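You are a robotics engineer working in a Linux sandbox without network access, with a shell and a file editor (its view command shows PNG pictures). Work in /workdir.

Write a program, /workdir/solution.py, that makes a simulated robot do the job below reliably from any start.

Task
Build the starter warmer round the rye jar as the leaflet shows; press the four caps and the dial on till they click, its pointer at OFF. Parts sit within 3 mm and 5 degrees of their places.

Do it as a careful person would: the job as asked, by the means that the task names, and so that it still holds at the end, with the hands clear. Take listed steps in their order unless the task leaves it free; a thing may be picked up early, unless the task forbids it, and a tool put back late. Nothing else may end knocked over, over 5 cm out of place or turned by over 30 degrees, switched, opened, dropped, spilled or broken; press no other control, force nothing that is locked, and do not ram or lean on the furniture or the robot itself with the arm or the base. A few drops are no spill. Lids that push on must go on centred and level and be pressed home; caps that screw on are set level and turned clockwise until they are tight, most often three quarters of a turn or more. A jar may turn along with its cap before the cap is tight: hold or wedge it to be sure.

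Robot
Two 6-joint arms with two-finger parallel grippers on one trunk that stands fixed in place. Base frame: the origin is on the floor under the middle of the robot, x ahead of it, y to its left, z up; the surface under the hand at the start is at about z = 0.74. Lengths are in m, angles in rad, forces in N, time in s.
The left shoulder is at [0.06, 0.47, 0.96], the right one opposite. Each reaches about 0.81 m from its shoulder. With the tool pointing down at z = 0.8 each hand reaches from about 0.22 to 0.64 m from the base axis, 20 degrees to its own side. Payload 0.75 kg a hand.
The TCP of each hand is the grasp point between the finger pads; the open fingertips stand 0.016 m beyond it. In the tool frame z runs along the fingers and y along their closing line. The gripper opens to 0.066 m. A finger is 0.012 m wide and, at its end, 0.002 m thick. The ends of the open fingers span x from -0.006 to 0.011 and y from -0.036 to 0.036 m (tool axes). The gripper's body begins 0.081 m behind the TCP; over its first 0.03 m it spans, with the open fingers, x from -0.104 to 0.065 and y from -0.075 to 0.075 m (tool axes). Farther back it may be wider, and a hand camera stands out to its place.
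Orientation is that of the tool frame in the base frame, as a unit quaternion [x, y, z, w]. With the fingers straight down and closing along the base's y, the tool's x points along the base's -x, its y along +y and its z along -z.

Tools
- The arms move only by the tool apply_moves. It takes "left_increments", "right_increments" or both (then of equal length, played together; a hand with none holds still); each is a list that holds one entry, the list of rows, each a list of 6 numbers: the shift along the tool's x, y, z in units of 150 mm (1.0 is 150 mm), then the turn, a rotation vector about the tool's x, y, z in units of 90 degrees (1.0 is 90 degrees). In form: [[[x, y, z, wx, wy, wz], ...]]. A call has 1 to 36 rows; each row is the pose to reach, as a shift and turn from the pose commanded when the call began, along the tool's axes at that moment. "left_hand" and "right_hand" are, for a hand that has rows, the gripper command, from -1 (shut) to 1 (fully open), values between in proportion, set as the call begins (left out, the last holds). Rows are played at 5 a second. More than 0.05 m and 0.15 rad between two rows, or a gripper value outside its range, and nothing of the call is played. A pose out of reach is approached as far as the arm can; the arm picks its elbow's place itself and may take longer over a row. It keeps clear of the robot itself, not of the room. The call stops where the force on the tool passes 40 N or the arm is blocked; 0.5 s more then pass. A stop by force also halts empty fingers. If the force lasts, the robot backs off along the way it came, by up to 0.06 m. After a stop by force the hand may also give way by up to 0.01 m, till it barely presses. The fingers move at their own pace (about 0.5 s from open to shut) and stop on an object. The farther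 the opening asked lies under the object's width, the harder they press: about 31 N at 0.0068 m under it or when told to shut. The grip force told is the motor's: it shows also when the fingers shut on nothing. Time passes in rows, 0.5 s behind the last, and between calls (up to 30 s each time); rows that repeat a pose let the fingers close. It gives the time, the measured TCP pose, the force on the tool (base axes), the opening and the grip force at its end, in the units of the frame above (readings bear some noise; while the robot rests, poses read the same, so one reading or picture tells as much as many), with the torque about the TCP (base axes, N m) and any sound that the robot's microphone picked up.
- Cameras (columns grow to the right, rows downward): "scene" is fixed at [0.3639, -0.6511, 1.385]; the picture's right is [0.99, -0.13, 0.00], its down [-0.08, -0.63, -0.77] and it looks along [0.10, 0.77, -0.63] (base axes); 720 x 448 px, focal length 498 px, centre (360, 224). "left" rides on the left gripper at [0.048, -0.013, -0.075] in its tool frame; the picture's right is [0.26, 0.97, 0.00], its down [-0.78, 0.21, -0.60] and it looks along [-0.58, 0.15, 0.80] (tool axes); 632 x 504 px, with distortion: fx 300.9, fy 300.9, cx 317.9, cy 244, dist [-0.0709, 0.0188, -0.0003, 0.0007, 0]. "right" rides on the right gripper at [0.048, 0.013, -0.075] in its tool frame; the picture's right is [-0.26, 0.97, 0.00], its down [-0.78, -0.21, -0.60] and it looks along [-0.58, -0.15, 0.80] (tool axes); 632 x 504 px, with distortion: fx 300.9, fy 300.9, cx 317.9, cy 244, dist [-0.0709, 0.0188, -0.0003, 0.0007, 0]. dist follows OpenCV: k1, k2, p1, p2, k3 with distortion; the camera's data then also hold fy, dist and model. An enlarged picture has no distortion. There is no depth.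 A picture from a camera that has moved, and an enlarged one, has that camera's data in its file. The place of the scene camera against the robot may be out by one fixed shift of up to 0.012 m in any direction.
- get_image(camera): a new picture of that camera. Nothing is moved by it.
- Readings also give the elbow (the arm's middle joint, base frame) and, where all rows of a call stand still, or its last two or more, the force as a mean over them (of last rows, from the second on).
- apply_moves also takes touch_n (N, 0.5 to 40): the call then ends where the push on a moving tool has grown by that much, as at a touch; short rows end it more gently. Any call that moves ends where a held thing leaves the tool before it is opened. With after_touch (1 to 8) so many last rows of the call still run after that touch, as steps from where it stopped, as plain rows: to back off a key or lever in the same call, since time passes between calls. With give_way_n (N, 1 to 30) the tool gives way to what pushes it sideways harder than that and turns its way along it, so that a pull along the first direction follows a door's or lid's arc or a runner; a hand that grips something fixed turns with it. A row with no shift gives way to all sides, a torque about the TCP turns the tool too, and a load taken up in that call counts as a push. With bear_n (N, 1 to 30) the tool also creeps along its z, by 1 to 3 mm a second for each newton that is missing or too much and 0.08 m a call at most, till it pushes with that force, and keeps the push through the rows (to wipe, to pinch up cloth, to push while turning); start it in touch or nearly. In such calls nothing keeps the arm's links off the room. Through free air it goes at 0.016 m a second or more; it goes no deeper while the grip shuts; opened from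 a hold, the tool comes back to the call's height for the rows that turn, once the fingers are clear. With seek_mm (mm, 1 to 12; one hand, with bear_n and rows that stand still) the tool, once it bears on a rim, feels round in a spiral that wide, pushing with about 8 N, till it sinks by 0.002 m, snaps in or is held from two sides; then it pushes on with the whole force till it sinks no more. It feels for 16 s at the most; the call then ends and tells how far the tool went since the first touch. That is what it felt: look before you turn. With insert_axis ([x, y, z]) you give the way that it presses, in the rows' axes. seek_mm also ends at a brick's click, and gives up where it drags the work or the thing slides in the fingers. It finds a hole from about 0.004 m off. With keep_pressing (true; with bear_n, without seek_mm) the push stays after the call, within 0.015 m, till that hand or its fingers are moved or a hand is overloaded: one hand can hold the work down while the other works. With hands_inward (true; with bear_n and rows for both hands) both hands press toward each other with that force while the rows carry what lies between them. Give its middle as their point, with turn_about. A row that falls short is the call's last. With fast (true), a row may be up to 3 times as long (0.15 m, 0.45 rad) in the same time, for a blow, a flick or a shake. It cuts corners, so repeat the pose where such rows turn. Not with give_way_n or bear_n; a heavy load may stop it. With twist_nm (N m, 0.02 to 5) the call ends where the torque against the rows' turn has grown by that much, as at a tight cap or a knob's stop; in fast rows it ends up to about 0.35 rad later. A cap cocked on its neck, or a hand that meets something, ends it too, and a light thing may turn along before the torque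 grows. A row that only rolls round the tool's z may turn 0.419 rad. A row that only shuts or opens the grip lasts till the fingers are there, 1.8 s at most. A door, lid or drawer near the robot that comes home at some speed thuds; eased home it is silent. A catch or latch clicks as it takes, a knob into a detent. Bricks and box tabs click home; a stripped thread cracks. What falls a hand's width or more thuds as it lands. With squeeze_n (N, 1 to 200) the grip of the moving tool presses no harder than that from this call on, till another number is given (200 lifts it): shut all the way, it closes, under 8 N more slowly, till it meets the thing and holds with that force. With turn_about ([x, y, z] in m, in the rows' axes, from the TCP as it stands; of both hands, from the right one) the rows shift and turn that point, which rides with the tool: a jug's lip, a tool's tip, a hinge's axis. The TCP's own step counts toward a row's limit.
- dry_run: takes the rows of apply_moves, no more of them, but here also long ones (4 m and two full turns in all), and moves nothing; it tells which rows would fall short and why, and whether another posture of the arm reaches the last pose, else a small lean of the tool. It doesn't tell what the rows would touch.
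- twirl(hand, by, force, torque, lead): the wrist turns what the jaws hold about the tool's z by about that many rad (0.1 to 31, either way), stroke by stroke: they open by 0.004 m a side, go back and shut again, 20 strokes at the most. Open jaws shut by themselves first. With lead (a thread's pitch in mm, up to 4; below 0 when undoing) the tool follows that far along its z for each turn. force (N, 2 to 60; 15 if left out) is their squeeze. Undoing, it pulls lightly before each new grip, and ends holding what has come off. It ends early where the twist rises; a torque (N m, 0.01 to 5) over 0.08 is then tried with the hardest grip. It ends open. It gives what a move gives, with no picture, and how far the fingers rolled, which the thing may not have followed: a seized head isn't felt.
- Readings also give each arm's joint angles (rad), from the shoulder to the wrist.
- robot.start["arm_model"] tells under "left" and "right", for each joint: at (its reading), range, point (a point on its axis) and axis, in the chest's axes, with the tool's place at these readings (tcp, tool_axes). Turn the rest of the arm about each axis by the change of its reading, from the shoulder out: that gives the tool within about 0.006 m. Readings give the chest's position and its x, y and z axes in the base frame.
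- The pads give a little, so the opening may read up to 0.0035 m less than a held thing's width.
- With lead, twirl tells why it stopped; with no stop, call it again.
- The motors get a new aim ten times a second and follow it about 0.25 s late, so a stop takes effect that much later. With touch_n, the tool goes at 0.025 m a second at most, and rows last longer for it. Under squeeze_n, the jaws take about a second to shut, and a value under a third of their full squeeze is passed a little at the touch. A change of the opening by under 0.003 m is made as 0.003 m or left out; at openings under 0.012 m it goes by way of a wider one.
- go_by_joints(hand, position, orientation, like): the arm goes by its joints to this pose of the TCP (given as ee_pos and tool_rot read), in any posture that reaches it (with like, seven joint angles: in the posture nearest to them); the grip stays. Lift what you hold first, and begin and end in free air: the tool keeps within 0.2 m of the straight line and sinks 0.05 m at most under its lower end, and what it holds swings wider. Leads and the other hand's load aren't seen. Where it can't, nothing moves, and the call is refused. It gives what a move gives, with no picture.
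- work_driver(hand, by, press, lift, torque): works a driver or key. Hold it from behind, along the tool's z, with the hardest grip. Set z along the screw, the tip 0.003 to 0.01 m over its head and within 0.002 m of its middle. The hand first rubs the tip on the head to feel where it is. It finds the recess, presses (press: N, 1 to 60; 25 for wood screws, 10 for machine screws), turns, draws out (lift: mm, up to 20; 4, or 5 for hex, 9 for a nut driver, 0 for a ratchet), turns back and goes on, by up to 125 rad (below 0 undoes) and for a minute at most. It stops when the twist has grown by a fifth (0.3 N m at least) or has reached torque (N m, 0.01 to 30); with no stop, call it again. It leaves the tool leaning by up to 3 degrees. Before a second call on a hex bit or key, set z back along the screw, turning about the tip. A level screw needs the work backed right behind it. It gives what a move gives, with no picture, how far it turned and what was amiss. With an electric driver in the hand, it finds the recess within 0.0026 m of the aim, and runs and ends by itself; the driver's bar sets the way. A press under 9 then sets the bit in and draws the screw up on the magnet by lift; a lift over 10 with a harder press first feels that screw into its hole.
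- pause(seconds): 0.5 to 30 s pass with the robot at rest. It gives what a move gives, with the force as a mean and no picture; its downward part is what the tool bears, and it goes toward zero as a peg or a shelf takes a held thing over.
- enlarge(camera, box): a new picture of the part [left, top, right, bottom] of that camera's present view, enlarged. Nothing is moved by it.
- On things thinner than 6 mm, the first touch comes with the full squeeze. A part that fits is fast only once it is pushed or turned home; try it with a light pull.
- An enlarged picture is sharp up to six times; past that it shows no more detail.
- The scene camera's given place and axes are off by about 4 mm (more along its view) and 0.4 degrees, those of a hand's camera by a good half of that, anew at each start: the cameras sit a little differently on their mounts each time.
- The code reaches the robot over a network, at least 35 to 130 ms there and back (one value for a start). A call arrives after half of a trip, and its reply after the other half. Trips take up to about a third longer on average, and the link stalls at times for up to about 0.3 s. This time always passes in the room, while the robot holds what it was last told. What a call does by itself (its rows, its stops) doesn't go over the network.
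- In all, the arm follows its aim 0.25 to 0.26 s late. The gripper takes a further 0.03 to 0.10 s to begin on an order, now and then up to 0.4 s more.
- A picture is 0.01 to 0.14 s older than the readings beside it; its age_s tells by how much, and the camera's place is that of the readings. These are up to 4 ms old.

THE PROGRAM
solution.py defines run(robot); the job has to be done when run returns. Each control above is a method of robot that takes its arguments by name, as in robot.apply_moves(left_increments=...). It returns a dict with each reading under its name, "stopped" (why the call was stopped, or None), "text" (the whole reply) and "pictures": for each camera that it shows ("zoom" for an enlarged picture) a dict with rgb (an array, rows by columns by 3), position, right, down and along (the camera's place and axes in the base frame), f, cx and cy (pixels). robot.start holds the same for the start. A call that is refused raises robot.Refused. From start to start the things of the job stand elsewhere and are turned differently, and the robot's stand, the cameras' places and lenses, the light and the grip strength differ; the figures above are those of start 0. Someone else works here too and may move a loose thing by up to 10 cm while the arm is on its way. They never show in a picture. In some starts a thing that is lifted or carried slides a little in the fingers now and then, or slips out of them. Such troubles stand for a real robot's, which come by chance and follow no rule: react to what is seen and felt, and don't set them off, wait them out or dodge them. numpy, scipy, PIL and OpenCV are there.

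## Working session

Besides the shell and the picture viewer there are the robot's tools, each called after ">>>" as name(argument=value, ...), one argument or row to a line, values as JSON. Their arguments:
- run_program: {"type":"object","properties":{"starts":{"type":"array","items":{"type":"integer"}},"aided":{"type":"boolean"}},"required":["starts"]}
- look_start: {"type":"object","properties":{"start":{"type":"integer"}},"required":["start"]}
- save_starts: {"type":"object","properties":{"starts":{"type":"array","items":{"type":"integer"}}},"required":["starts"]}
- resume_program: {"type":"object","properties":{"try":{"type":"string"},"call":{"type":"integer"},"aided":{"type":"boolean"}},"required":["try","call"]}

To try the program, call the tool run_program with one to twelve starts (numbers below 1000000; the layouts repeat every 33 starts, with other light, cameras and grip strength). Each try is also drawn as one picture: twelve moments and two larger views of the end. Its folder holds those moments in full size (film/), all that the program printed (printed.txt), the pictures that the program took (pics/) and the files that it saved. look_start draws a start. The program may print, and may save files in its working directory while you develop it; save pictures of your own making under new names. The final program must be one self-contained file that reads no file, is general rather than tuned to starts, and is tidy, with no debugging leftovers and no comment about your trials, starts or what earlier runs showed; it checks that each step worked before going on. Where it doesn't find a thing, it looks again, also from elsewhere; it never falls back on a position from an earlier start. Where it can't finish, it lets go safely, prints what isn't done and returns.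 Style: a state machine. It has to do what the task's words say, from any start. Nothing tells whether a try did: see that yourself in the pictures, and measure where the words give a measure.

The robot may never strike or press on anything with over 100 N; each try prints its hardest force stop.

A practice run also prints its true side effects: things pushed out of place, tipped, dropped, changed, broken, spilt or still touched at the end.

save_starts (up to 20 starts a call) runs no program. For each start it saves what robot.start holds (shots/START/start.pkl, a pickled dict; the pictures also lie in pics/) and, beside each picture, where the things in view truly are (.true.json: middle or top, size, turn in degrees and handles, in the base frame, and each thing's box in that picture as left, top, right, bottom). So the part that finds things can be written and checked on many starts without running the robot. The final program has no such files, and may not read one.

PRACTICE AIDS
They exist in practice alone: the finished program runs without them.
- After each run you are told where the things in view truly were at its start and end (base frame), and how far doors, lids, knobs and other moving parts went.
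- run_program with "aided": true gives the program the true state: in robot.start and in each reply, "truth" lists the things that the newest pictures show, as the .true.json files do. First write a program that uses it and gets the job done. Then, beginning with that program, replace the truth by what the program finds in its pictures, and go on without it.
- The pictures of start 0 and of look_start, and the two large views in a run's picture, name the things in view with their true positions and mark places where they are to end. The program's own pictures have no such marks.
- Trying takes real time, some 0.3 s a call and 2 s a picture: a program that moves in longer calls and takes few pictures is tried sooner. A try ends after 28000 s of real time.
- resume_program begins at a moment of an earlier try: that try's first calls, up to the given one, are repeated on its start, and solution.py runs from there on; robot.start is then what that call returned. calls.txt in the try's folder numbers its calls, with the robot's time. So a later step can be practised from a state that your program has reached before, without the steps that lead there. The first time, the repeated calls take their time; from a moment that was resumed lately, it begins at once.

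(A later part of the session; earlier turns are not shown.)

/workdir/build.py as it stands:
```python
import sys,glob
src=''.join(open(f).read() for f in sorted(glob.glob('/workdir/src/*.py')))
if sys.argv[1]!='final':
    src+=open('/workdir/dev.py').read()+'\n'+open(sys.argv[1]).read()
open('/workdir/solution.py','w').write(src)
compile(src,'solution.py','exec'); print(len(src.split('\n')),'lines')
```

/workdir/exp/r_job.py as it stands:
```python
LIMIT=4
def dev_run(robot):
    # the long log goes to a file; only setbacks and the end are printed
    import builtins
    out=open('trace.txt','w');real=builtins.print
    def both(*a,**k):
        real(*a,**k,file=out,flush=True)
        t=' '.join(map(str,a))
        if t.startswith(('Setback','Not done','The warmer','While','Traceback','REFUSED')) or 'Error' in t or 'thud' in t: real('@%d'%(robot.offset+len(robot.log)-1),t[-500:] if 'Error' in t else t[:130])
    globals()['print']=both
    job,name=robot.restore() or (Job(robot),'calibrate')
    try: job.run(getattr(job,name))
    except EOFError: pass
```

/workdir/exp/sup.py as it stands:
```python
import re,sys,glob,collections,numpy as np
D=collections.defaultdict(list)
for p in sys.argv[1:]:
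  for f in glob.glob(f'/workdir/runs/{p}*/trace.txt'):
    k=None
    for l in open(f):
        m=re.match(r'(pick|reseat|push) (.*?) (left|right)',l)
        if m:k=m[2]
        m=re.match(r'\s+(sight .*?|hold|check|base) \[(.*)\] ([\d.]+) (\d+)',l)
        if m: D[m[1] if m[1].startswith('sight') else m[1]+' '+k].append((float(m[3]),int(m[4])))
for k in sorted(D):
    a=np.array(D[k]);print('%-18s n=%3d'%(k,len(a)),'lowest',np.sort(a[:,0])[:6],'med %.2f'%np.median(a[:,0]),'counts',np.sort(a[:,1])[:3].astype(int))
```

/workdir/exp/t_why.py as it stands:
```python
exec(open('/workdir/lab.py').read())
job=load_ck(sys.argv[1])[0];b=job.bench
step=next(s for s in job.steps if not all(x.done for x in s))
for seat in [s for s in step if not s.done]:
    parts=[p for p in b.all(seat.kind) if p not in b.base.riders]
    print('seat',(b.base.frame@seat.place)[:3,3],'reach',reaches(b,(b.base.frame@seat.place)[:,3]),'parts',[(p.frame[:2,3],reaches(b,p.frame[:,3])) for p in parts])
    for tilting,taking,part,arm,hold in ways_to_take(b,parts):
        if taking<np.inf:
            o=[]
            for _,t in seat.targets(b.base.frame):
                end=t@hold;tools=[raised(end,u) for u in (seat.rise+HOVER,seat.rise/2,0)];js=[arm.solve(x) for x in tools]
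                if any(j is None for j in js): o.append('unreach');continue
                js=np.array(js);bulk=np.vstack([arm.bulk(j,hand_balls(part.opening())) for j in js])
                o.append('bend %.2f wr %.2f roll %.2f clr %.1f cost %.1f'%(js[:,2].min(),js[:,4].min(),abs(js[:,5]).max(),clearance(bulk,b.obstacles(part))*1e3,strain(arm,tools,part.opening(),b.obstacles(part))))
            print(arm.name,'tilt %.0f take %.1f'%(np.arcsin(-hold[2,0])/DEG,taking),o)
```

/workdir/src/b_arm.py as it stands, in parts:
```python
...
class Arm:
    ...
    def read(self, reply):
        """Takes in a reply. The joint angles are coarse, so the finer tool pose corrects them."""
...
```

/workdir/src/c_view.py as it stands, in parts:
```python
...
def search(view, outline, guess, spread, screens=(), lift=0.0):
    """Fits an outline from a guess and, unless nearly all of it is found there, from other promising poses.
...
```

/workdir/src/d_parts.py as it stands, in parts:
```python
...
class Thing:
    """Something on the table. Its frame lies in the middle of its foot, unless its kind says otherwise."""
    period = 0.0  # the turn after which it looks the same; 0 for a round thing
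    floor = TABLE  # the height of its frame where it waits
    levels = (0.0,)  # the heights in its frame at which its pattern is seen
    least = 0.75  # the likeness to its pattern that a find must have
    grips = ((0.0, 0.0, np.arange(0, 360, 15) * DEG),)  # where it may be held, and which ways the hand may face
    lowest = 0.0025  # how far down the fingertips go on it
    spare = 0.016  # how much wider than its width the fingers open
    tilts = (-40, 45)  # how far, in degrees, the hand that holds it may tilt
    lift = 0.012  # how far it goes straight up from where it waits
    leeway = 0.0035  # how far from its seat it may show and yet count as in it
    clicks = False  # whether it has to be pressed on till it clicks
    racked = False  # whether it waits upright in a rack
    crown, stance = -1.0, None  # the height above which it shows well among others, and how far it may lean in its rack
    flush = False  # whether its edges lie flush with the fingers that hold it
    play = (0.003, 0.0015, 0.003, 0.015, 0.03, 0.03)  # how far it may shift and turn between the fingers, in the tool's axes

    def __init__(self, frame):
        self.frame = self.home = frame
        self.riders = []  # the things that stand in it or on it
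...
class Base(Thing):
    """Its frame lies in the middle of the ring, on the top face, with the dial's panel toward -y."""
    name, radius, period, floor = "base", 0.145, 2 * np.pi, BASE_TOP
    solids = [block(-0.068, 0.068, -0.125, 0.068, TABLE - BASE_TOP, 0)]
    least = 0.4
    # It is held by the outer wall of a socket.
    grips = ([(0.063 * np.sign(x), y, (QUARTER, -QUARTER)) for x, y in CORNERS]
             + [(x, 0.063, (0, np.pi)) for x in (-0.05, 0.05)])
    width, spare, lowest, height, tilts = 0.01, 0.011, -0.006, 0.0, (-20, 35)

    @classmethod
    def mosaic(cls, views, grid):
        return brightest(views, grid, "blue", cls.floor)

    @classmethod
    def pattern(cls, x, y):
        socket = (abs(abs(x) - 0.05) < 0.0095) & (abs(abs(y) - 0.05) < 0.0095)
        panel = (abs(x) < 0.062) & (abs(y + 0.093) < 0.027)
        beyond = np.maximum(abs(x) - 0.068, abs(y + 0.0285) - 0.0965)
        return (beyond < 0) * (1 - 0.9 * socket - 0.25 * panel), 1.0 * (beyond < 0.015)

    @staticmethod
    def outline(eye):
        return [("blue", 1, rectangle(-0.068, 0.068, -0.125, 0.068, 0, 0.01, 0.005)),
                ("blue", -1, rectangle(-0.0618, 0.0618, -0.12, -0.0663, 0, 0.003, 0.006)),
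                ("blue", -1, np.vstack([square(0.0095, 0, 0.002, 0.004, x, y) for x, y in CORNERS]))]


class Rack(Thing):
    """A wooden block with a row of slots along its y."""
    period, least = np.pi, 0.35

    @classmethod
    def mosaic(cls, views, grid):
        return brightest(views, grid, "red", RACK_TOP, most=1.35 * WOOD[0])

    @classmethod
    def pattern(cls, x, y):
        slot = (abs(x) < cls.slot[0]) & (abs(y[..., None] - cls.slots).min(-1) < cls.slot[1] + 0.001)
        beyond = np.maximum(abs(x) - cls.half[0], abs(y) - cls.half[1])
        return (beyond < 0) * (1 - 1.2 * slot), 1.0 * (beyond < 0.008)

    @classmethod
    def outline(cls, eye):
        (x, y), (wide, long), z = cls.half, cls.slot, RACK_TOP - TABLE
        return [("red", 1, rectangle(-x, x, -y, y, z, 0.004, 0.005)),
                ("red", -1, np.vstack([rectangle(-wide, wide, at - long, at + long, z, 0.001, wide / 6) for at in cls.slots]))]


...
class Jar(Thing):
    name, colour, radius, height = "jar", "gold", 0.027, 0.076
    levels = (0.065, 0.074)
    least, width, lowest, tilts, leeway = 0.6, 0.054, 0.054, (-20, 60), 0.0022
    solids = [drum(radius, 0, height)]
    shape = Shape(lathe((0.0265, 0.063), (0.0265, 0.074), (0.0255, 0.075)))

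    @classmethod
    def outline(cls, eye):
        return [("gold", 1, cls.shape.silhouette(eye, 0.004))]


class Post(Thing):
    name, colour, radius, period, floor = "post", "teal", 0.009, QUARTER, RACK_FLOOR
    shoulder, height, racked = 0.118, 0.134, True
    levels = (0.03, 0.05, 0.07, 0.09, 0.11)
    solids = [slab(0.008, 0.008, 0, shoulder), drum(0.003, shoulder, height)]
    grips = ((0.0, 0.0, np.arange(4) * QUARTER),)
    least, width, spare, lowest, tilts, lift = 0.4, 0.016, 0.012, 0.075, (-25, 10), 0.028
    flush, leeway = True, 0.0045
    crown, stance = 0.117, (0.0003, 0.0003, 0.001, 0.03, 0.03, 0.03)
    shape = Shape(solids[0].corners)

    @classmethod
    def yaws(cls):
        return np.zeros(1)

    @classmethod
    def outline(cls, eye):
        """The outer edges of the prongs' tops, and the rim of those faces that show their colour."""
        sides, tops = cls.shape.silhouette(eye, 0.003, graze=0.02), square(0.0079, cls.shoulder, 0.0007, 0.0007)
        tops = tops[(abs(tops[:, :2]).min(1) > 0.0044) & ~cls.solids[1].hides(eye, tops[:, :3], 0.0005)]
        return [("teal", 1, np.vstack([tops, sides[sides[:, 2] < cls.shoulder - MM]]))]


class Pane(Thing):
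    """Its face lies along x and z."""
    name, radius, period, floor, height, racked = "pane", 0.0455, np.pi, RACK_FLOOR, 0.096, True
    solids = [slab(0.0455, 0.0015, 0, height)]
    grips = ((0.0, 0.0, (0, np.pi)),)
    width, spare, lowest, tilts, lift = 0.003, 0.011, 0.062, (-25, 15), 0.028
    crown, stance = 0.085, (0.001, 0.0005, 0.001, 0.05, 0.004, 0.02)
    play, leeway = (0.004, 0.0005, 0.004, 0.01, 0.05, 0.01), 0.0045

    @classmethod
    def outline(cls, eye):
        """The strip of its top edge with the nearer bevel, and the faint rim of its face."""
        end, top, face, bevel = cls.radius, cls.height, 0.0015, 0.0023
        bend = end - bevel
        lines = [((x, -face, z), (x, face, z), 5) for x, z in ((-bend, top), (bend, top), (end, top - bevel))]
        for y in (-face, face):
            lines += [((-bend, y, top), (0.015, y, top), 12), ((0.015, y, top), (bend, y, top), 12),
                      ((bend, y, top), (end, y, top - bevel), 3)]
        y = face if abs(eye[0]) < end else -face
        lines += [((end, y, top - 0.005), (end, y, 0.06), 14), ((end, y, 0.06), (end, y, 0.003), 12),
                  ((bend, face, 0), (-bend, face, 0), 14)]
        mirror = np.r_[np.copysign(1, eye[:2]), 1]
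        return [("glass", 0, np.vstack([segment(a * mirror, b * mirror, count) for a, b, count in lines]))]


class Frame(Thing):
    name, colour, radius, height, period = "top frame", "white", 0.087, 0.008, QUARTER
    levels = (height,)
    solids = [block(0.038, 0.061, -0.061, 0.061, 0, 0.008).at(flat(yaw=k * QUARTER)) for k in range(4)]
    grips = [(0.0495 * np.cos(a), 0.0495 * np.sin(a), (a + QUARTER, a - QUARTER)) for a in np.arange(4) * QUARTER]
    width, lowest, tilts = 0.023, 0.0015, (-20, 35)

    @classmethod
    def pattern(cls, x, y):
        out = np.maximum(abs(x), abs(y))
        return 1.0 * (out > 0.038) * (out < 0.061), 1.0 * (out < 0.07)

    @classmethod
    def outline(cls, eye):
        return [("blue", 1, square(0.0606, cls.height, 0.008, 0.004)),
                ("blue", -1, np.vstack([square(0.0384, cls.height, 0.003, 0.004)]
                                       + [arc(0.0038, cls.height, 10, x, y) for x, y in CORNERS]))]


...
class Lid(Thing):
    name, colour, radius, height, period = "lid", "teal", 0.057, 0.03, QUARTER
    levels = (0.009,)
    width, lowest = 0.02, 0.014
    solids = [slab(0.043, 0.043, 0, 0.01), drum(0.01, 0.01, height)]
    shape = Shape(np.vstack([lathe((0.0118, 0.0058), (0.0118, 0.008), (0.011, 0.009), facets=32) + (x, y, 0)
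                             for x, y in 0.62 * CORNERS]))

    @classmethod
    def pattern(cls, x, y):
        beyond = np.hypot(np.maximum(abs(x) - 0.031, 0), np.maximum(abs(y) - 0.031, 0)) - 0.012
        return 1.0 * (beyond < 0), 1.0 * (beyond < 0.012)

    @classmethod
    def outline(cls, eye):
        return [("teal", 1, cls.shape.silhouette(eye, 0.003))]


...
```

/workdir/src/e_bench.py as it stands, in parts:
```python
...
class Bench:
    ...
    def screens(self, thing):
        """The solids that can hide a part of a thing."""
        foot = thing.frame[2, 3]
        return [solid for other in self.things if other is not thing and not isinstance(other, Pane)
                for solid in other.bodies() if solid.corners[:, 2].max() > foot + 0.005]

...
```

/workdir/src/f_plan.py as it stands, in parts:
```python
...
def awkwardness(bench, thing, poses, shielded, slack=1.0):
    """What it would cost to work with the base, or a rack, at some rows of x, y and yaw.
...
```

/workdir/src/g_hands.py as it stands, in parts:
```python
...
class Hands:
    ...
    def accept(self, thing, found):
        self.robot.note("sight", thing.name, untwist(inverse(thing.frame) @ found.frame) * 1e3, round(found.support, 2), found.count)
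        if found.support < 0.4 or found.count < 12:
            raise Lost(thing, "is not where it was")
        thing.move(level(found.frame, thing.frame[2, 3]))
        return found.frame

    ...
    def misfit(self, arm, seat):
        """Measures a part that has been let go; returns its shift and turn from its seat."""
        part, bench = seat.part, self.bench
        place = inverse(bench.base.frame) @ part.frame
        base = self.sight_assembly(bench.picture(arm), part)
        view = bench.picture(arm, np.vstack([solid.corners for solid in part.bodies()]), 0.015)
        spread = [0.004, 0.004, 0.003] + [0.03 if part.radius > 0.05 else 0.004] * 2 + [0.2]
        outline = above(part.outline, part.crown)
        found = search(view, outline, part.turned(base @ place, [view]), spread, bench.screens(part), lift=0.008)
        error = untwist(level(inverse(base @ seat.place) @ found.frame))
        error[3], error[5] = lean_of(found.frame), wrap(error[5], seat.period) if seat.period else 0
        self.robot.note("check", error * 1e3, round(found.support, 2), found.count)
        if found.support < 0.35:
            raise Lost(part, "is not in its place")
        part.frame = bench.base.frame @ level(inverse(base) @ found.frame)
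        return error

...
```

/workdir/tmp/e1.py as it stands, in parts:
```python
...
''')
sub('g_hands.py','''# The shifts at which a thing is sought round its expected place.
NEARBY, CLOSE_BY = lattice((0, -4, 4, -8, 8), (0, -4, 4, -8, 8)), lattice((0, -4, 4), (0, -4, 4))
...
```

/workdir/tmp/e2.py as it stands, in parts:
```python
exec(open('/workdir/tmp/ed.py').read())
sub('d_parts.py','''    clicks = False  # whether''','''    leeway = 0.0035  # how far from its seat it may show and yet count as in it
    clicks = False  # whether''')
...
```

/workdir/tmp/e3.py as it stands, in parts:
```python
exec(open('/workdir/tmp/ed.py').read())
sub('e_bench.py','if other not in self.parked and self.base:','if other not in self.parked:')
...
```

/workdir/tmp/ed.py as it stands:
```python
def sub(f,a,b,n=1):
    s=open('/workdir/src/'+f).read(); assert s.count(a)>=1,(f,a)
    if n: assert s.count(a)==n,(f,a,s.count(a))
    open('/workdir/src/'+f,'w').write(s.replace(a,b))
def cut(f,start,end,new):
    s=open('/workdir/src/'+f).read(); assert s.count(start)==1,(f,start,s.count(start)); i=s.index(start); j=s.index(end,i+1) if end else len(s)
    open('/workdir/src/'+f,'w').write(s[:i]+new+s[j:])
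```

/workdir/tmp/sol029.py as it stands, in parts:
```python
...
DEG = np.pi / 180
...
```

```bash
cd /workdir && cat > tmp/e4.py <<'EOF'
exec(open('/workdir/tmp/ed.py').read())
sub('d_parts.py','''    grips = ((0.0, 0.0, np.arange(0, 360, 15) * DEG),)''','''    sure = 0.55  # the share of its outline that has to be found from close by
    grips = ((0.0, 0.0, np.arange(0, 360, 15) * DEG),)''')
sub('d_parts.py','''    leeway = 0.0035  # how far from its seat it may show and yet count as in it
''','''    stray = (0.004, 0.004, 0.003, 0.004, 0.004, 0.2)  # how far it may shift and turn from its seat, in its own axes
    leeway = 0.0035  # how far from there it may show and yet count as in its seat
''')
sub('d_parts.py','''    least = 0.4
''','''    least, sure = 0.4, 0.7
''')
sub('d_parts.py','period, least = np.pi, 0.35','period, least, sure = np.pi, 0.35, 0.4')
sub('d_parts.py','flush, leeway = True, 0.0045','sure, flush, leeway = 0.45, True, 0.0045')
sub('d_parts.py','''    play, leeway = (0.004, 0.0005, 0.004, 0.01, 0.05, 0.01), 0.0045
''','''    play, stray = (0.004, 0.0005, 0.004, 0.01, 0.05, 0.01), (0.001, 0.004, 0.003, 0.004, 0.004, 0.05)
    sure, leeway = 0.45, 0.0045
''')
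sub('d_parts.py','''    width, lowest, tilts = 0.023, 0.0015, (-20, 35)
''','''    width, lowest, tilts = 0.023, 0.0015, (-20, 35)
    sure, stray = 0.5, (0.004, 0.004, 0.003, 0.03, 0.03, 0.2)
''')
sub('d_parts.py','''    width, lowest = 0.02, 0.014
''','''    width, lowest, stray = 0.02, 0.014, Frame.stray
''')
sub('d_parts.py','0.054, (-20, 60), 0.0022','0.054, (-20, 60), 0.0018')
sub('g_hands.py','found.support < 0.4 or found.count < 12','found.support < thing.sure or found.count < 12')
sub('g_hands.py','''        spread = [0.004, 0.004, 0.003] + [0.03 if part.radius > 0.05 else 0.004] * 2 + [0.2]
''','')
sub('g_hands.py','[view]), spread, bench.screens(part), lift','[view]), part.stray, bench.screens(part), lift')
EOF
python3 tmp/e4.py; grep -h -o "^   \[[0-9]* [0-9.]*s\] .*" runs/0*/trace.txt runs/0*/printed.txt | sed 's/^   \[[0-9]* [0-9.]*s\] //; s/[0-9][0-9.]*/N/g' | cut -c1-110 | sort | uniq -c | sort -rn | head -30; grep -l -i "thud\|leaves\|left the\|no longer\|slipped" runs/0*/trace.txt runs/0*/printed.txt; cat src/b_arm.py | sed -n 95,273p
```

```text
    642 stops so far: N, the hardest at N N
     81 heard: snap
     18 the left tool went since the first touch: [N, -N, -N] | stopped in row N (left hand): it sank and bears again,
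      8 the left tool went since the first touch: [-N, -N, -N] | stopped in row N (left hand): it sank and bears again
      8 left hand out of reach, approached as far as the arm can: row N (row N: the arm would meet the robot's body; s
      6 the left tool went since the first touch: [-N, N, -N] | stopped in row N (left hand): it sank and bears again,
      5 the left tool went since the first touch: [N, N, -N] | stopped in row N (left hand): it sank and bears again, 
      5 heard: snap | stops so far: N, the hardest at N N
      4 the left tool went since the first touch: [-N, -N, -N]
      3 the left tool went since the first touch: [-N, N, -N]
      2 the right tool went since the first touch: [N, N, -N] | stopped in row N (right hand): it sank and bears again
      2 the right tool went since the first touch: [-N, -N, -N] | stopped in row N (right hand): it sank and bears aga
      2 the left tool went since the first touch: [-N, N, -N] | heard: snap | stopped in row N (left hand): it sank an
      2 stops so far: N, the hardest at N N | stopped in row N (left hand): the force on the tool passed its limit at 
      2 stopped in row N (left hand): the held thing left the tool; the commanded pose is now the measured one
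      2 heard: pop
      1 the right tool went since the first touch: [N, N, N]
      1 the right tool went since the first touch: [N, N, -N] | stops so far: N, the hardest at N N | stopped in row N
      1 the right tool went since the first touch: [N, -N, -N] | stopped in row N (right hand): it sank and bears agai
      1 the left tool went since the first touch: [N, -N, -N]
      1 the left tool went since the first touch: [-N, -N, -N] | stops so far: N, the hardest at N N | stopped in row 
      1 stops so far: N, the hardest at N N | stopped in row N (left hand): the held thing left the tool; the commande
runs/024_start1/trace.txt
runs/024_start4/trace.txt
runs/024_start5/trace.txt
runs/024_start1/printed.txt
runs/024_start4/printed.txt
runs/024_start5/printed.txt
        if abs(cosine) > 1:
            return None
        bend, bearing = np.arccos(cosine), np.arctan2(wrist[1], wrist[0])
        lift = np.arctan2(np.hypot(*wrist[:2]), wrist[2]) - np.arctan2(FOREARM * np.sin(bend), upper + FOREARM * cosine)
        rest = (rot([0, 0, bearing]) @ rot([0, lift + bend, 0])).T @ tool[:3, :3]
        joints = np.array([-self.side * bearing, lift - crook, bend + crook,
                           -self.side * np.arctan2(rest[1, 2], rest[0, 2]), np.arccos(np.clip(rest[2, 2], -1, 1)),
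                           -self.side * np.arctan2(rest[2, 1], -rest[2, 0])]) - self.offsets
        return joints if (joints > LOWEST_JOINTS).all() and (joints < HIGHEST_JOINTS).all() else None

    def drawn_in(self, tool, most=0.3):
        """Joint readings for the nearest pose toward the shoulder that is within reach, or None."""
        inward = unit(self.shoulder[:2] - tool[:2, 3])
        for distance in np.arange(0, most, 0.004):
            joints = self.solve(flat(*inward * distance) @ tool)
            if joints is not None:
                return joints

    def bulk(self, joints, hand):
        """Where the hand's balls, and those of the forearm, lie at these readings."""
        frames, tool = self.chain(joints + self.offsets)
        forearm = np.linspace(frames[2, :3, 3], frames[3, :3, 3], 12)
        return np.vstack([balls(carry(self.root @ tool, hand[:, :3]), hand[:, 3]), balls(carry(self.root, forearm), 0.04)])

    def read(self, reply):
        """Takes in a reply. The joint angles are coarse, so the finer tool pose corrects them."""
        coarse = np.delete(reply[self.name + "_joint angles"], 2)
        tool, slope = self.forward(coarse), self.jacobian(coarse)
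        turn = Rotation.from_quat(reply[self.name + "_tool_rot"]).as_matrix()
        miss = np.r_[reply[self.name + "_ee_pos"] - tool[:3, 3], rotvec(turn @ tool[:3, :3].T)]
        noise = np.diag([0.1] * 3 + [0.7] * 3) ** 2 / 0.6 ** 2
        self.joints = coarse + slope.T @ np.linalg.solve(slope @ slope.T + noise, miss)
        self.opening = reply[self.name + "_opening"]
        self.force = np.array(reply[self.name + "_wrist_force"])

    def tool_at(self, joints):
        return self.root @ self.forward(joints + self.offsets)

    @property
    def tool(self):
        return self.tool_at(self.joints)

    def bearing(self, place):
        return np.arctan2(place[1] - self.shoulder[1], place[0] - self.shoulder[0])

    def play(self, aims, opening=None, touching=False, **options):
        """Plays rows given as joint aims. In free air, the joints that slid tell where the aim truly lies."""
        start, before = self.aim, self.joints
        origin = inverse(self.forward(start))
        units = np.array([0.15] * 3 + [np.pi / 2] * 3)
        options[self.name + "_increments"] = [[(untwist(origin @ self.forward(aim)) / units).tolist() for aim in aims]]
        if opening is not None:
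            options[self.name + "_hand"] = float(np.clip(2 * opening / WIDEST - 1, -1, 1))
        reply = self.robot.apply_moves(**options)
        self.read(reply)
        for sound in re.findall(r"\b(snap|click|pop)", " ".join(re.findall("heard.*", reply["text"]))):
            self.clicked = sound != "pop"
        self.aim = self.joints if reply["stopped"] else aims[-1]
        if "out of reach" in reply["text"]:
            self.aim = self.joints + np.clip(self.aim - self.joints, *self.band)
        if not touching:
            lead = self.aim - self.joints
            last_leg = np.sign(aims[-1] - ([start] + list(aims))[-min(len(aims) + 1, 6)])
            slid = ((self.joints - before) * last_leg > 0.01) & (not reply["stopped"])
            self.aim = self.aim + 0.6 * (np.where(slid, self.edge(last_leg), np.clip(lead, *self.band)) - lead)
        return reply

    def edge(self, way):
        """The leads at which the joints are about to move, each one way (1), the other (-1) or not at all (0)."""
        return self.band.mean(0) + way * (self.band[1] - self.band[0]) / 2

    def aims_along(self, path):
        """Joint aims that make the readings follow a path, with each joint's dead band taken up."""
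        aims, previous, lead = [], self.joints, np.clip(self.aim - self.joints, *self.band)
        for joints in path:
            share = np.clip((joints - previous) / 0.001, -1, 1)
            share = np.where(abs(share) < 0.3, 0, share)
            lead = lead + abs(share) * (self.edge(np.sign(share)) - lead)
            aims.append(joints + lead)
            previous = joints
        return aims

    def drive(self, aims, rest=0, **options):
        """Plays joint aims, cut into rows and calls of lawful size; a stop ends it and is left to the caller."""
        rows, previous = [], self.aim
        for aim in aims:
            steps = np.array([self.jacobian(joints) @ (aim - previous) for joints in np.linspace(previous, aim, 4)])
            count = int((np.linalg.norm(steps.reshape(-1, 2, 3), axis=2) / [ROW_SHIFT, ROW_TURN]).max()) + 1
            rows += [previous + (aim - previous) * (k + 1) / count for k in range(count)]
            previous = aim
        rows += rows[-1:] * rest
        for first in range(0, len(rows), MOST_ROWS):
            reply = self.play(rows[first:first + MOST_ROWS], **options)
            if reply["stopped"]:
                break
        return reply

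    def line(self, start, goal, stride=0.035):
        """Joint readings along a straight line between two tool poses, or None where it leaves the reach."""
        shift, turn = goal[:3, 3] - start[:3, 3], rotvec(goal[:3, :3] @ start[:3, :3].T)
        count = int(max(np.linalg.norm(shift) / stride, np.linalg.norm(turn) / 0.12)) + 1
        path = [self.solve(pose(rot(turn * k / count) @ start[:3, :3], start[:3, 3] + shift * k / count))
                for k in range(1, count + 1)]
        if any(joints is None for joints in path) or (abs(np.diff(path, axis=0)) > 1).any():
            return None
        return path

    def shift(self, goal, stride=0.035, **options):
        """Takes the tool along a straight line."""
        path = self.line(self.tool, goal, stride)
        if path is None or abs(path[0] - self.joints).max() > 1:
            raise Setback(f"the {self.name} arm cannot reach {goal[:3, 3].round(3)}")
        self.pursue(path, **options)

    def pursue(self, path, **options):
        """Goes along a path of joint readings on which nothing should stop it."""
        stopped = self.drive(self.aims_along(path), **options)["stopped"]
        if stopped:
            raise Setback(f"the {self.name} arm was stopped: {stopped}")

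    def glide(self, goal, point, gate=0.0, step=0.002):
        """Eases a point of the tool down to its goal, steering it sideways; it lingers at the gate's height till in line.

        Returns how far it ends over the goal: it stops higher where it bears on something.
        """
        lead = np.clip(self.aim - self.joints, *self.band)
        unloaded, behind, waits = max(self.force[2], FRICTION), 0.0, 0
        miss = carry(self.tool, point) - carry(goal, point)
        while miss[2] > 0.0005 and behind < 0.009 and self.force[2] < unloaded + TOUCH:
            inside = miss[2] < gate - 0.006
            down = min(step * (1 + (inside and miss[2] > 0.01)), miss[2] + 0.0005)
            if 0 < miss[2] - gate < 2 * step and np.hypot(*miss[:2]) > 0.0007 and waits < 6:
                down, waits = 0.0003, waits + 1
            here, lower = self.solve(raised(goal, miss[2])), self.solve(raised(goal, miss[2] - down))
            if here is None or lower is None:
                raise Setback(f"the {self.name} arm cannot reach {goal[:3, 3].round(3)}")
            slope = self.jacobian(self.joints + self.offsets)
            slope = slope[:3] + np.cross(slope[3:].T, self.tool[:3, :3] @ point).T
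            move = lower - here
            move[[0, 4]] -= (0.05 if inside else 0.5) * np.linalg.solve(slope[:2, [0, 4]], np.clip(miss[:2], -0.004, 0.004))
            way = np.sign(move) * (abs(move) > 0.0004)
            taken_up = np.where(way * (self.edge(0.6 * way) - lead) > 0, self.edge(0.6 * way) - lead, 0)
            lead = lead + taken_up
            stopped = self.drive([self.aim + taken_up + move], touching=True)["stopped"]
            before, miss = miss, carry(self.tool, point) - carry(goal, point)
            behind = np.inf if stopped else max(0.0, 0.8 * behind + down - (before[2] - miss[2]))
            self.robot.note("glide", miss * 1e3, self.force)
        return miss[2]

    def bear(self, *forces):
        """Presses straight down with each of some forces in turn, till something clicks."""
        anchor, levers = self.joints, -self.jacobian(self.joints + self.offsets)[2]
        for force in forces:
            aim = anchor + self.edge(np.clip(force * levers, -1, 1)) + force * levers / STIFFNESS
            stopped = self.drive(np.linspace(self.aim, aim, 4)[1:], touching=True)["stopped"]
            self.robot.note("bear", force, self.force, (self.tool[:3, 3] - self.tool_at(anchor)[:3, 3]) * 1e3)
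            if stopped or self.clicked:
                break

    def seek(self):
        """Bears down lightly and feels round till the held part sinks into its place, or is held from two sides."""
        self.play([self.aim], touching=True, bear_n=8, seek_mm=4, insert_axis=(-self.tool[2, :3]).tolist())
        self.grip(None)

    def grip(self, opening):
        """Opens or shuts the fingers, or leaves them, while the joints rest in the middle of their dead bands."""
        self.drive([self.joints + self.edge(0)], rest=3, opening=opening, touching=True)

    def has_hold(self):
        """Whether its load is still between the fingers."""
        return self.opening > max(self.load.width - 0.006, 0.0007)

    def looking(self, eye, target, yaw):
        """Tool pose that shows the target above the fingers, from a camera at eye that faces along yaw."""
        sight = self.mount[:3, :3] @ unit(np.array([0.0, -0.42, 1.0]))
        level, wanted = pointing_down((0, 0, 0), yaw)[:3, :3], unit(np.subtract(target, eye))
        axis = np.cross(level @ sight, wanted)
        turn = rot(unit(axis) * np.arctan2(np.linalg.norm(axis), wanted @ level @ sight)) @ level
        return pose(turn, eye - turn @ self.mount[:3, 3])
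```

```bash
cd /workdir && for s in 1 4 5; do echo == $s; grep -B7 -A5 "left the tool" runs/024_start$s/trace.txt | cut -c1-170; done; echo; for r in runs/02[89]_* runs/030_*; do awk -v r=${r:5} '/^pick|^reseat/{k=$2} /^   hold/{s=$0; gsub(/[\[\]]/," ",s); split(s,a," "); if (a[2]^2+a[3]^2+a[4]^2>12 || a[5]^2+a[6]^2+a[7]^2>3000) print r,k,$0}' $r/trace.txt; done | sed 's/  */ /g'
```

```text
== 1
   check [-0.4  0.4  0.8  1.3  0.  -3.2] 0.95 89
@176 292s choose
pick heat plate left tilt 35 cost 3.1 [0.592 0.02 ] -> [ 0.256 -0.072] -90
   sight heat plate [-5.1  2.1  1.6 -0.  -5.   1. ] 0.74 53
   glide -3.7,0.7,18/3 -1.7,1.4,15/2 -1.7,1.3,12/2 -0.2,-0.2,13/1 -0.4,0.0,11/2 -0.2,0.0,9/3 -0.2,-0.0,7/2 -0.3,0.4,4/3 -0.5,0.5,2/2 1.3,-0.9,3/2 0.0,0.2,-2/2
   sight heat plate [ 0.2 -0.1  0.8 -2.2 -5.8  0.1] 0.57 41
   grip [  0.7   0.1   0.5  12.8 -47.9 -10. ] 55.800000000000004
   [194 311.7s] stopped in row 2 (left hand): the held thing left the tool; the commanded pose is now the measured one
Setback: the left arm was stopped: stopped in row 2 (left hand): the held thing left the tool; the commanded pose is now the measured one.
@194 312s recover
@202 321s choose
Setback: no heat plate can be brought to its place.
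@202 321s recover
@202 321s choose
== 4
   grip [ 0.3 -0.1 -1.   1.  -0.7 -3.5] 1.8
@74 158s arrange
pick heat plate left tilt -0 cost 1.5 [0.274 0.117] -> [0.556 0.308] -15
   sight heat plate [-0.4  0.5 -0.7  0.4  0.5  0. ] 1.0 72
   glide 1.3,0.3,13/2 1.3,-0.5,12/2 -0.2,0.4,9/1 -0.4,0.7,8/2 -0.7,0.9,7/3 -0.4,-0.1,5/2 0.2,-0.9,5/3 0.1,-1.1,3/2 -0.3,-0.1,2/2 -0.6,0.5,-1/2
   sight heat plate [-0.1  0.  -0.9  0.3  0.9  0. ] 0.99 71
   grip [ 0.7 -0.2  0.9 -1.4 -5.1  9. ] 56.800000000000004
   [92 178.5s] stopped in row 5 (left hand): the held thing left the tool; the commanded pose is now the measured one
Setback: the left arm was stopped: stopped in row 5 (left hand): the held thing left the tool; the commanded pose is now the measured one.
@92 178s recover
@98 186s arrange
pick heat plate left tilt -0 cost 1.6 [0.269 0.121] -> [0.556 0.308] -30
   sight heat plate [-1.3  1.4 -0.7  0.2  0.6  0. ] 1.0 72
   glide -0.1,0.4,12/2 -0.1,-0.2,11/3 -0.3,-0.4,9/2 -0.2,-0.8,7/2 0.4,-1.5,6/3 0.6,-1.7,3/2 -0.1,-0.9,1/2 0.0,-0.7,-1/2
== 5
   [606 753.6s] the left tool went since the first touch: [-0.0047, -0.0013, -0.008] | stopped in row 1 (left hand): it sank and bears again, or is held from two sides; t
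   glide 1.9,-1.2,110/2 2.5,-0.5,109/0 1.8,1.3,105/2 1.7,0.3,105/2 -0.1,-0.0,102/2 -0.2,0.3,99/2 0.2,-0.3,99/1 -0.1,-0.3,96/1 -0.6,0.3,93/2 -1.0,1.0,88/1 -0.6,-0.2,87/4 -
   seek [ -8.8  -6.7  69.8 -17.6   4.6 -19.4]
   [608 766.3s] the left tool went since the first touch: [0.0017, -0.0007, -0.0563]
   seek [   6.4  -30.8  -28.  -107.1  -75.2  -37.8]
   down -27.9 [-3.6  4.9 26.6]
   [610 769.0s] stops so far: 1, the hardest at 50 N | stopped in row 3 (left hand): the force on the tool passed its limit at 50 N (the readings are from after the stop)
   [611 770.5s] stops so far: 1, the hardest at 50 N | stopped in row 3 (left hand): the held thing left the tool; the commanded pose is now the measured one
Setback: the left arm was stopped: stopped in row 3 (left hand): the held thing left the tool; the commanded pose is now the measured one.
@611 770s recover
   [612 771.8s] stops so far: 1, the hardest at 50 N
   [613 773.6s] stops so far: 1, the hardest at 50 N
@613 774s choose
reseat pane left tilt -10 cost 1.3 [0.39  0.027] -> [0.39  0.027] 0

029_start10 top hold [ 0.6 -0.2 6.2 -9.7 -20.8 -0.7] 0.85 75
029_start10 pane hold [ -0.6 0.1 3.7 1.5 -12.9 2.6] 0.96 73
029_start10 pane hold [-1. -0.2 5. -1.1 16. 1.5] 0.8 59
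029_start8 post hold [ 1.1 -0.8 3.2 7.7 -11.1 7. ] 0.61 65
029_start8 post hold [ 5.2 -0.9 0.6 6.2 -35.7 -4.8] 0.53 55
029_start8 post hold [ 4. -0.3 1.2 6.2 -87.6 1.2] 0.52 53
030_start12 heat hold [ 4.1 0.5 4.6 -0.6 -8.3 0.7] 0.44 27
030_start12 pane hold [-1.1 0. 5.2 1.1 13. 0.3] 0.81 61
030_start16 pane hold [ 0.5 0.1 3.9 1.8 -5.7 4.8] 0.88 65
```

```bash
cd /workdir && timeout 570 python3 exp/t_arr.py 030_start14/ck_162 030_start14/ck_56 0 1 2 4 5 7 9 13 15 16 18 19 2>&1 | cut -c1-330
```

```text
0 Dia:l0 Pla:l0 Jar:r3 Pos:l0 Pos:l0 Pos:l0 Pos:l0 Pan:l1 Pan:l1 Pan:l1 Pan:l1 Fra:r1 Cap:r1 Cap:r0 Cap:r5 Cap:r3 Lid:r2 [0.502 0.604] [0, 0] 27s
1 [pane rack l t-0 34mm 5deg] [base r t15 149mm -65deg] Dia:l1 (Pla l3) Pla:l0 Jar:r1 Pos:l0 Pos:l0 Pos:l0 Pos:l0 Pan:l1 Pan:l1 Pan:l1 Pan:l1 Fra:r1 Cap:r2 Cap:r0 Cap:r6 Cap:r2 Lid:r3 [0.488 0.607] [0, 34] 18s
2 [pane rack l t-0 28mm 7deg] (Cap r1) [base l t10 155mm -3deg] Dia:l1 Pla:l0 Jar:r3 Pos:l1 Pos:l0 Pos:l0 Pos:l0 Pan:l1 Pan:l1 Pan:l1 Pan:l1 Fra:r0 Cap:r0 Cap:r0 Cap:r4 Cap:r2 Lid:r2 [0.512 0.584] [0, 28] 8s
4 [pane rack l t-0 32mm 10deg] (Pla l1) [base r t5 103mm 4deg] (Dia l0) Dia:r0 Pla:l0 Jar:r1 Pos:l1 Pos:l0 Pos:l0 Pos:l0 Pan:l1 Pan:l1 Pan:l1 Pan:l1 Fra:r0 Cap:r1 Cap:r0 Cap:r5 Cap:r3 Lid:r1 [0.52  0.601] [0, 32] 30s
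5 [pane rack l t5 40mm 0deg] (Pla l1) (Cap r1) (Cap r1) [base l t10 161mm 68deg] [base r t15 68mm 21deg] [base l t-0 15mm 6deg] Dia:l2 Pla:l0 (Jar r3) Jar:l1 Pos:l1 Pos:l0 Pos:l0 Pos:l5 Pan:l2 Pan:l1 Pan:l1 Pan:l2 Fra:r1 Cap:r1 Cap:r0 Cap:r7 Cap:r3 Lid:r3 [0.521 0.618] [0, 40] 27s
7 (Pla l1) [pane rack l t-0 80mm 0deg] (Dia l6) [pane rack l t-0 41mm -7deg] (Cap r1) [base r t35 88mm -10deg] Dia:l0 Pla:l0 (Jar l4) Jar:l0 Pos:l1 Pos:l0 Pos:l0 Pos:l1 Pan:l1 Pan:l1 Pan:l1 Pan:l1 Fra:r4 Cap:l2 Cap:l2 Cap:r1 (Cap r0) Cap:l0 (Lid r3) Lid:l1 [0.507 0.661] [0, 40] 21s
9 [pane rack l t-0 37mm 10deg] [pane rack l t-0 9mm 3deg] (Fra r0) (Pla l1) (Cap r0) (Cap r1) [base l t20 117mm 54deg] (Cap r1) [base l t-5 61mm 31deg] Dia:l1 Pla:l0 Jar:r4 Pos:l0 Pos:l0 Pos:l0 Pos:l0 Pan:l1 Pan:l1 Pan:l1 Pan:l2 Fra:r1 Cap:r1 Cap:r0 (Cap r0) Cap:l2 Cap:r3 Lid:r2 [0.495 0.604] [0, 39] 31s
13 (Fra l5) [base l t35 228mm -56deg] (Cap l1) [base l t10 56mm -33deg] (Cap l1) Dia:l0 Pla:l0 Jar:r1 Pos:l1 Pos:l0 Pos:l0 Pos:l1 Pan:l1 Pan:l1 Pan:l1 Pan:l2 Fra:l0 Cap:r0 Cap:l0 Cap:l0 Cap:r3 Lid:r1 [0.506 0.589] [0, 0] 10s
15 (Fra r1) (Cap r0) (Cap r1) (Cap r1) [base l t-0 148mm 71deg] [base l t-0 23mm 14deg] Dia:l2 Pla:l1 Jar:r1 Pos:l1 Pos:l0 Pos:l0 Pos:l0 Pan:l1 Pan:l1 Pan:l1 Pan:l1 Fra:r0 Cap:r1 Cap:r0 Cap:r4 Cap:r2 Lid:r3 [0.507 0.587] [0, 0] 26s
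16 (Fra r1) (Pla r1) (Cap l1) [base l t10 121mm -60deg] [base l t10 58mm -39deg] Dia:l1 Pla:r1 (Jar l4) Jar:l0 Pos:l0 Pos:l0 Pos:l0 Pos:l0 Pan:l1 Pan:l1 Pan:l1 Pan:l1 Fra:r0 Cap:r0 Cap:r0 Cap:l0 Cap:r4 Lid:r1 [0.498 0.597] [0, 0] 14s
18 (Pla l2) [base l t-0 90mm -14deg] (Cap r0) Dia:l1 Pla:l1 (Jar r5) Jar:l0 Pos:l0 Pos:l0 Pos:l0 Pos:l0 Pan:l1 Pan:l1 Pan:l1 Pan:l1 Fra:r1 Cap:r0 Cap:l3 Cap:r0 Cap:r4 Lid:r2 [0.504 0.606] [0, 0] 30s
19 (Cap r1) [base r t-0 40mm 0deg] Dia:l1 Pla:l4 Jar:r1 Pos:l0 Pos:l0 Pos:l0 Pos:l0 Pan:l1 Pan:l1 Pan:l1 Pan:l1 Fra:r0 Cap:r1 Cap:r0 Cap:r4 Cap:r2 Lid:r4 [0.5   0.594] [0, 0] 28s
030_start14/ck_162 (Pla l4) [base l t-0 48mm 9deg] Dia:l3 Pla:l0 (Jar l5) Jar:l0 Pos:l0 Pos:l0 Pos:l0 Pos:l0 Pan:l1 Pan:l1 Pan:l1 Pan:l1 Fra:r1 Cap:r2 Cap:r0 (Cap r1) Cap:l3 Cap:r1 Lid:r1 [0.489 0.606] [0, 0] 27s
030_start14/ck_56 (Dia l2) (Cap r1) [base r t-10 131mm -67deg] Dia:l0 Pla:l1 (Jar l5) Jar:l0 Pos:l0 Pos:l0 Pos:l0 Pos:l0 Pan:l2 Pan:l1 Pan:l1 Pan:l1 Fra:r1 Cap:r2 Cap:r0 Cap:r5 Cap:r2 Lid:r1 [0.506 0.599] [0, 0] 25s
```

```bash
cd /workdir && python3 build.py exp/r_job.py
```

```text
2257 lines
```

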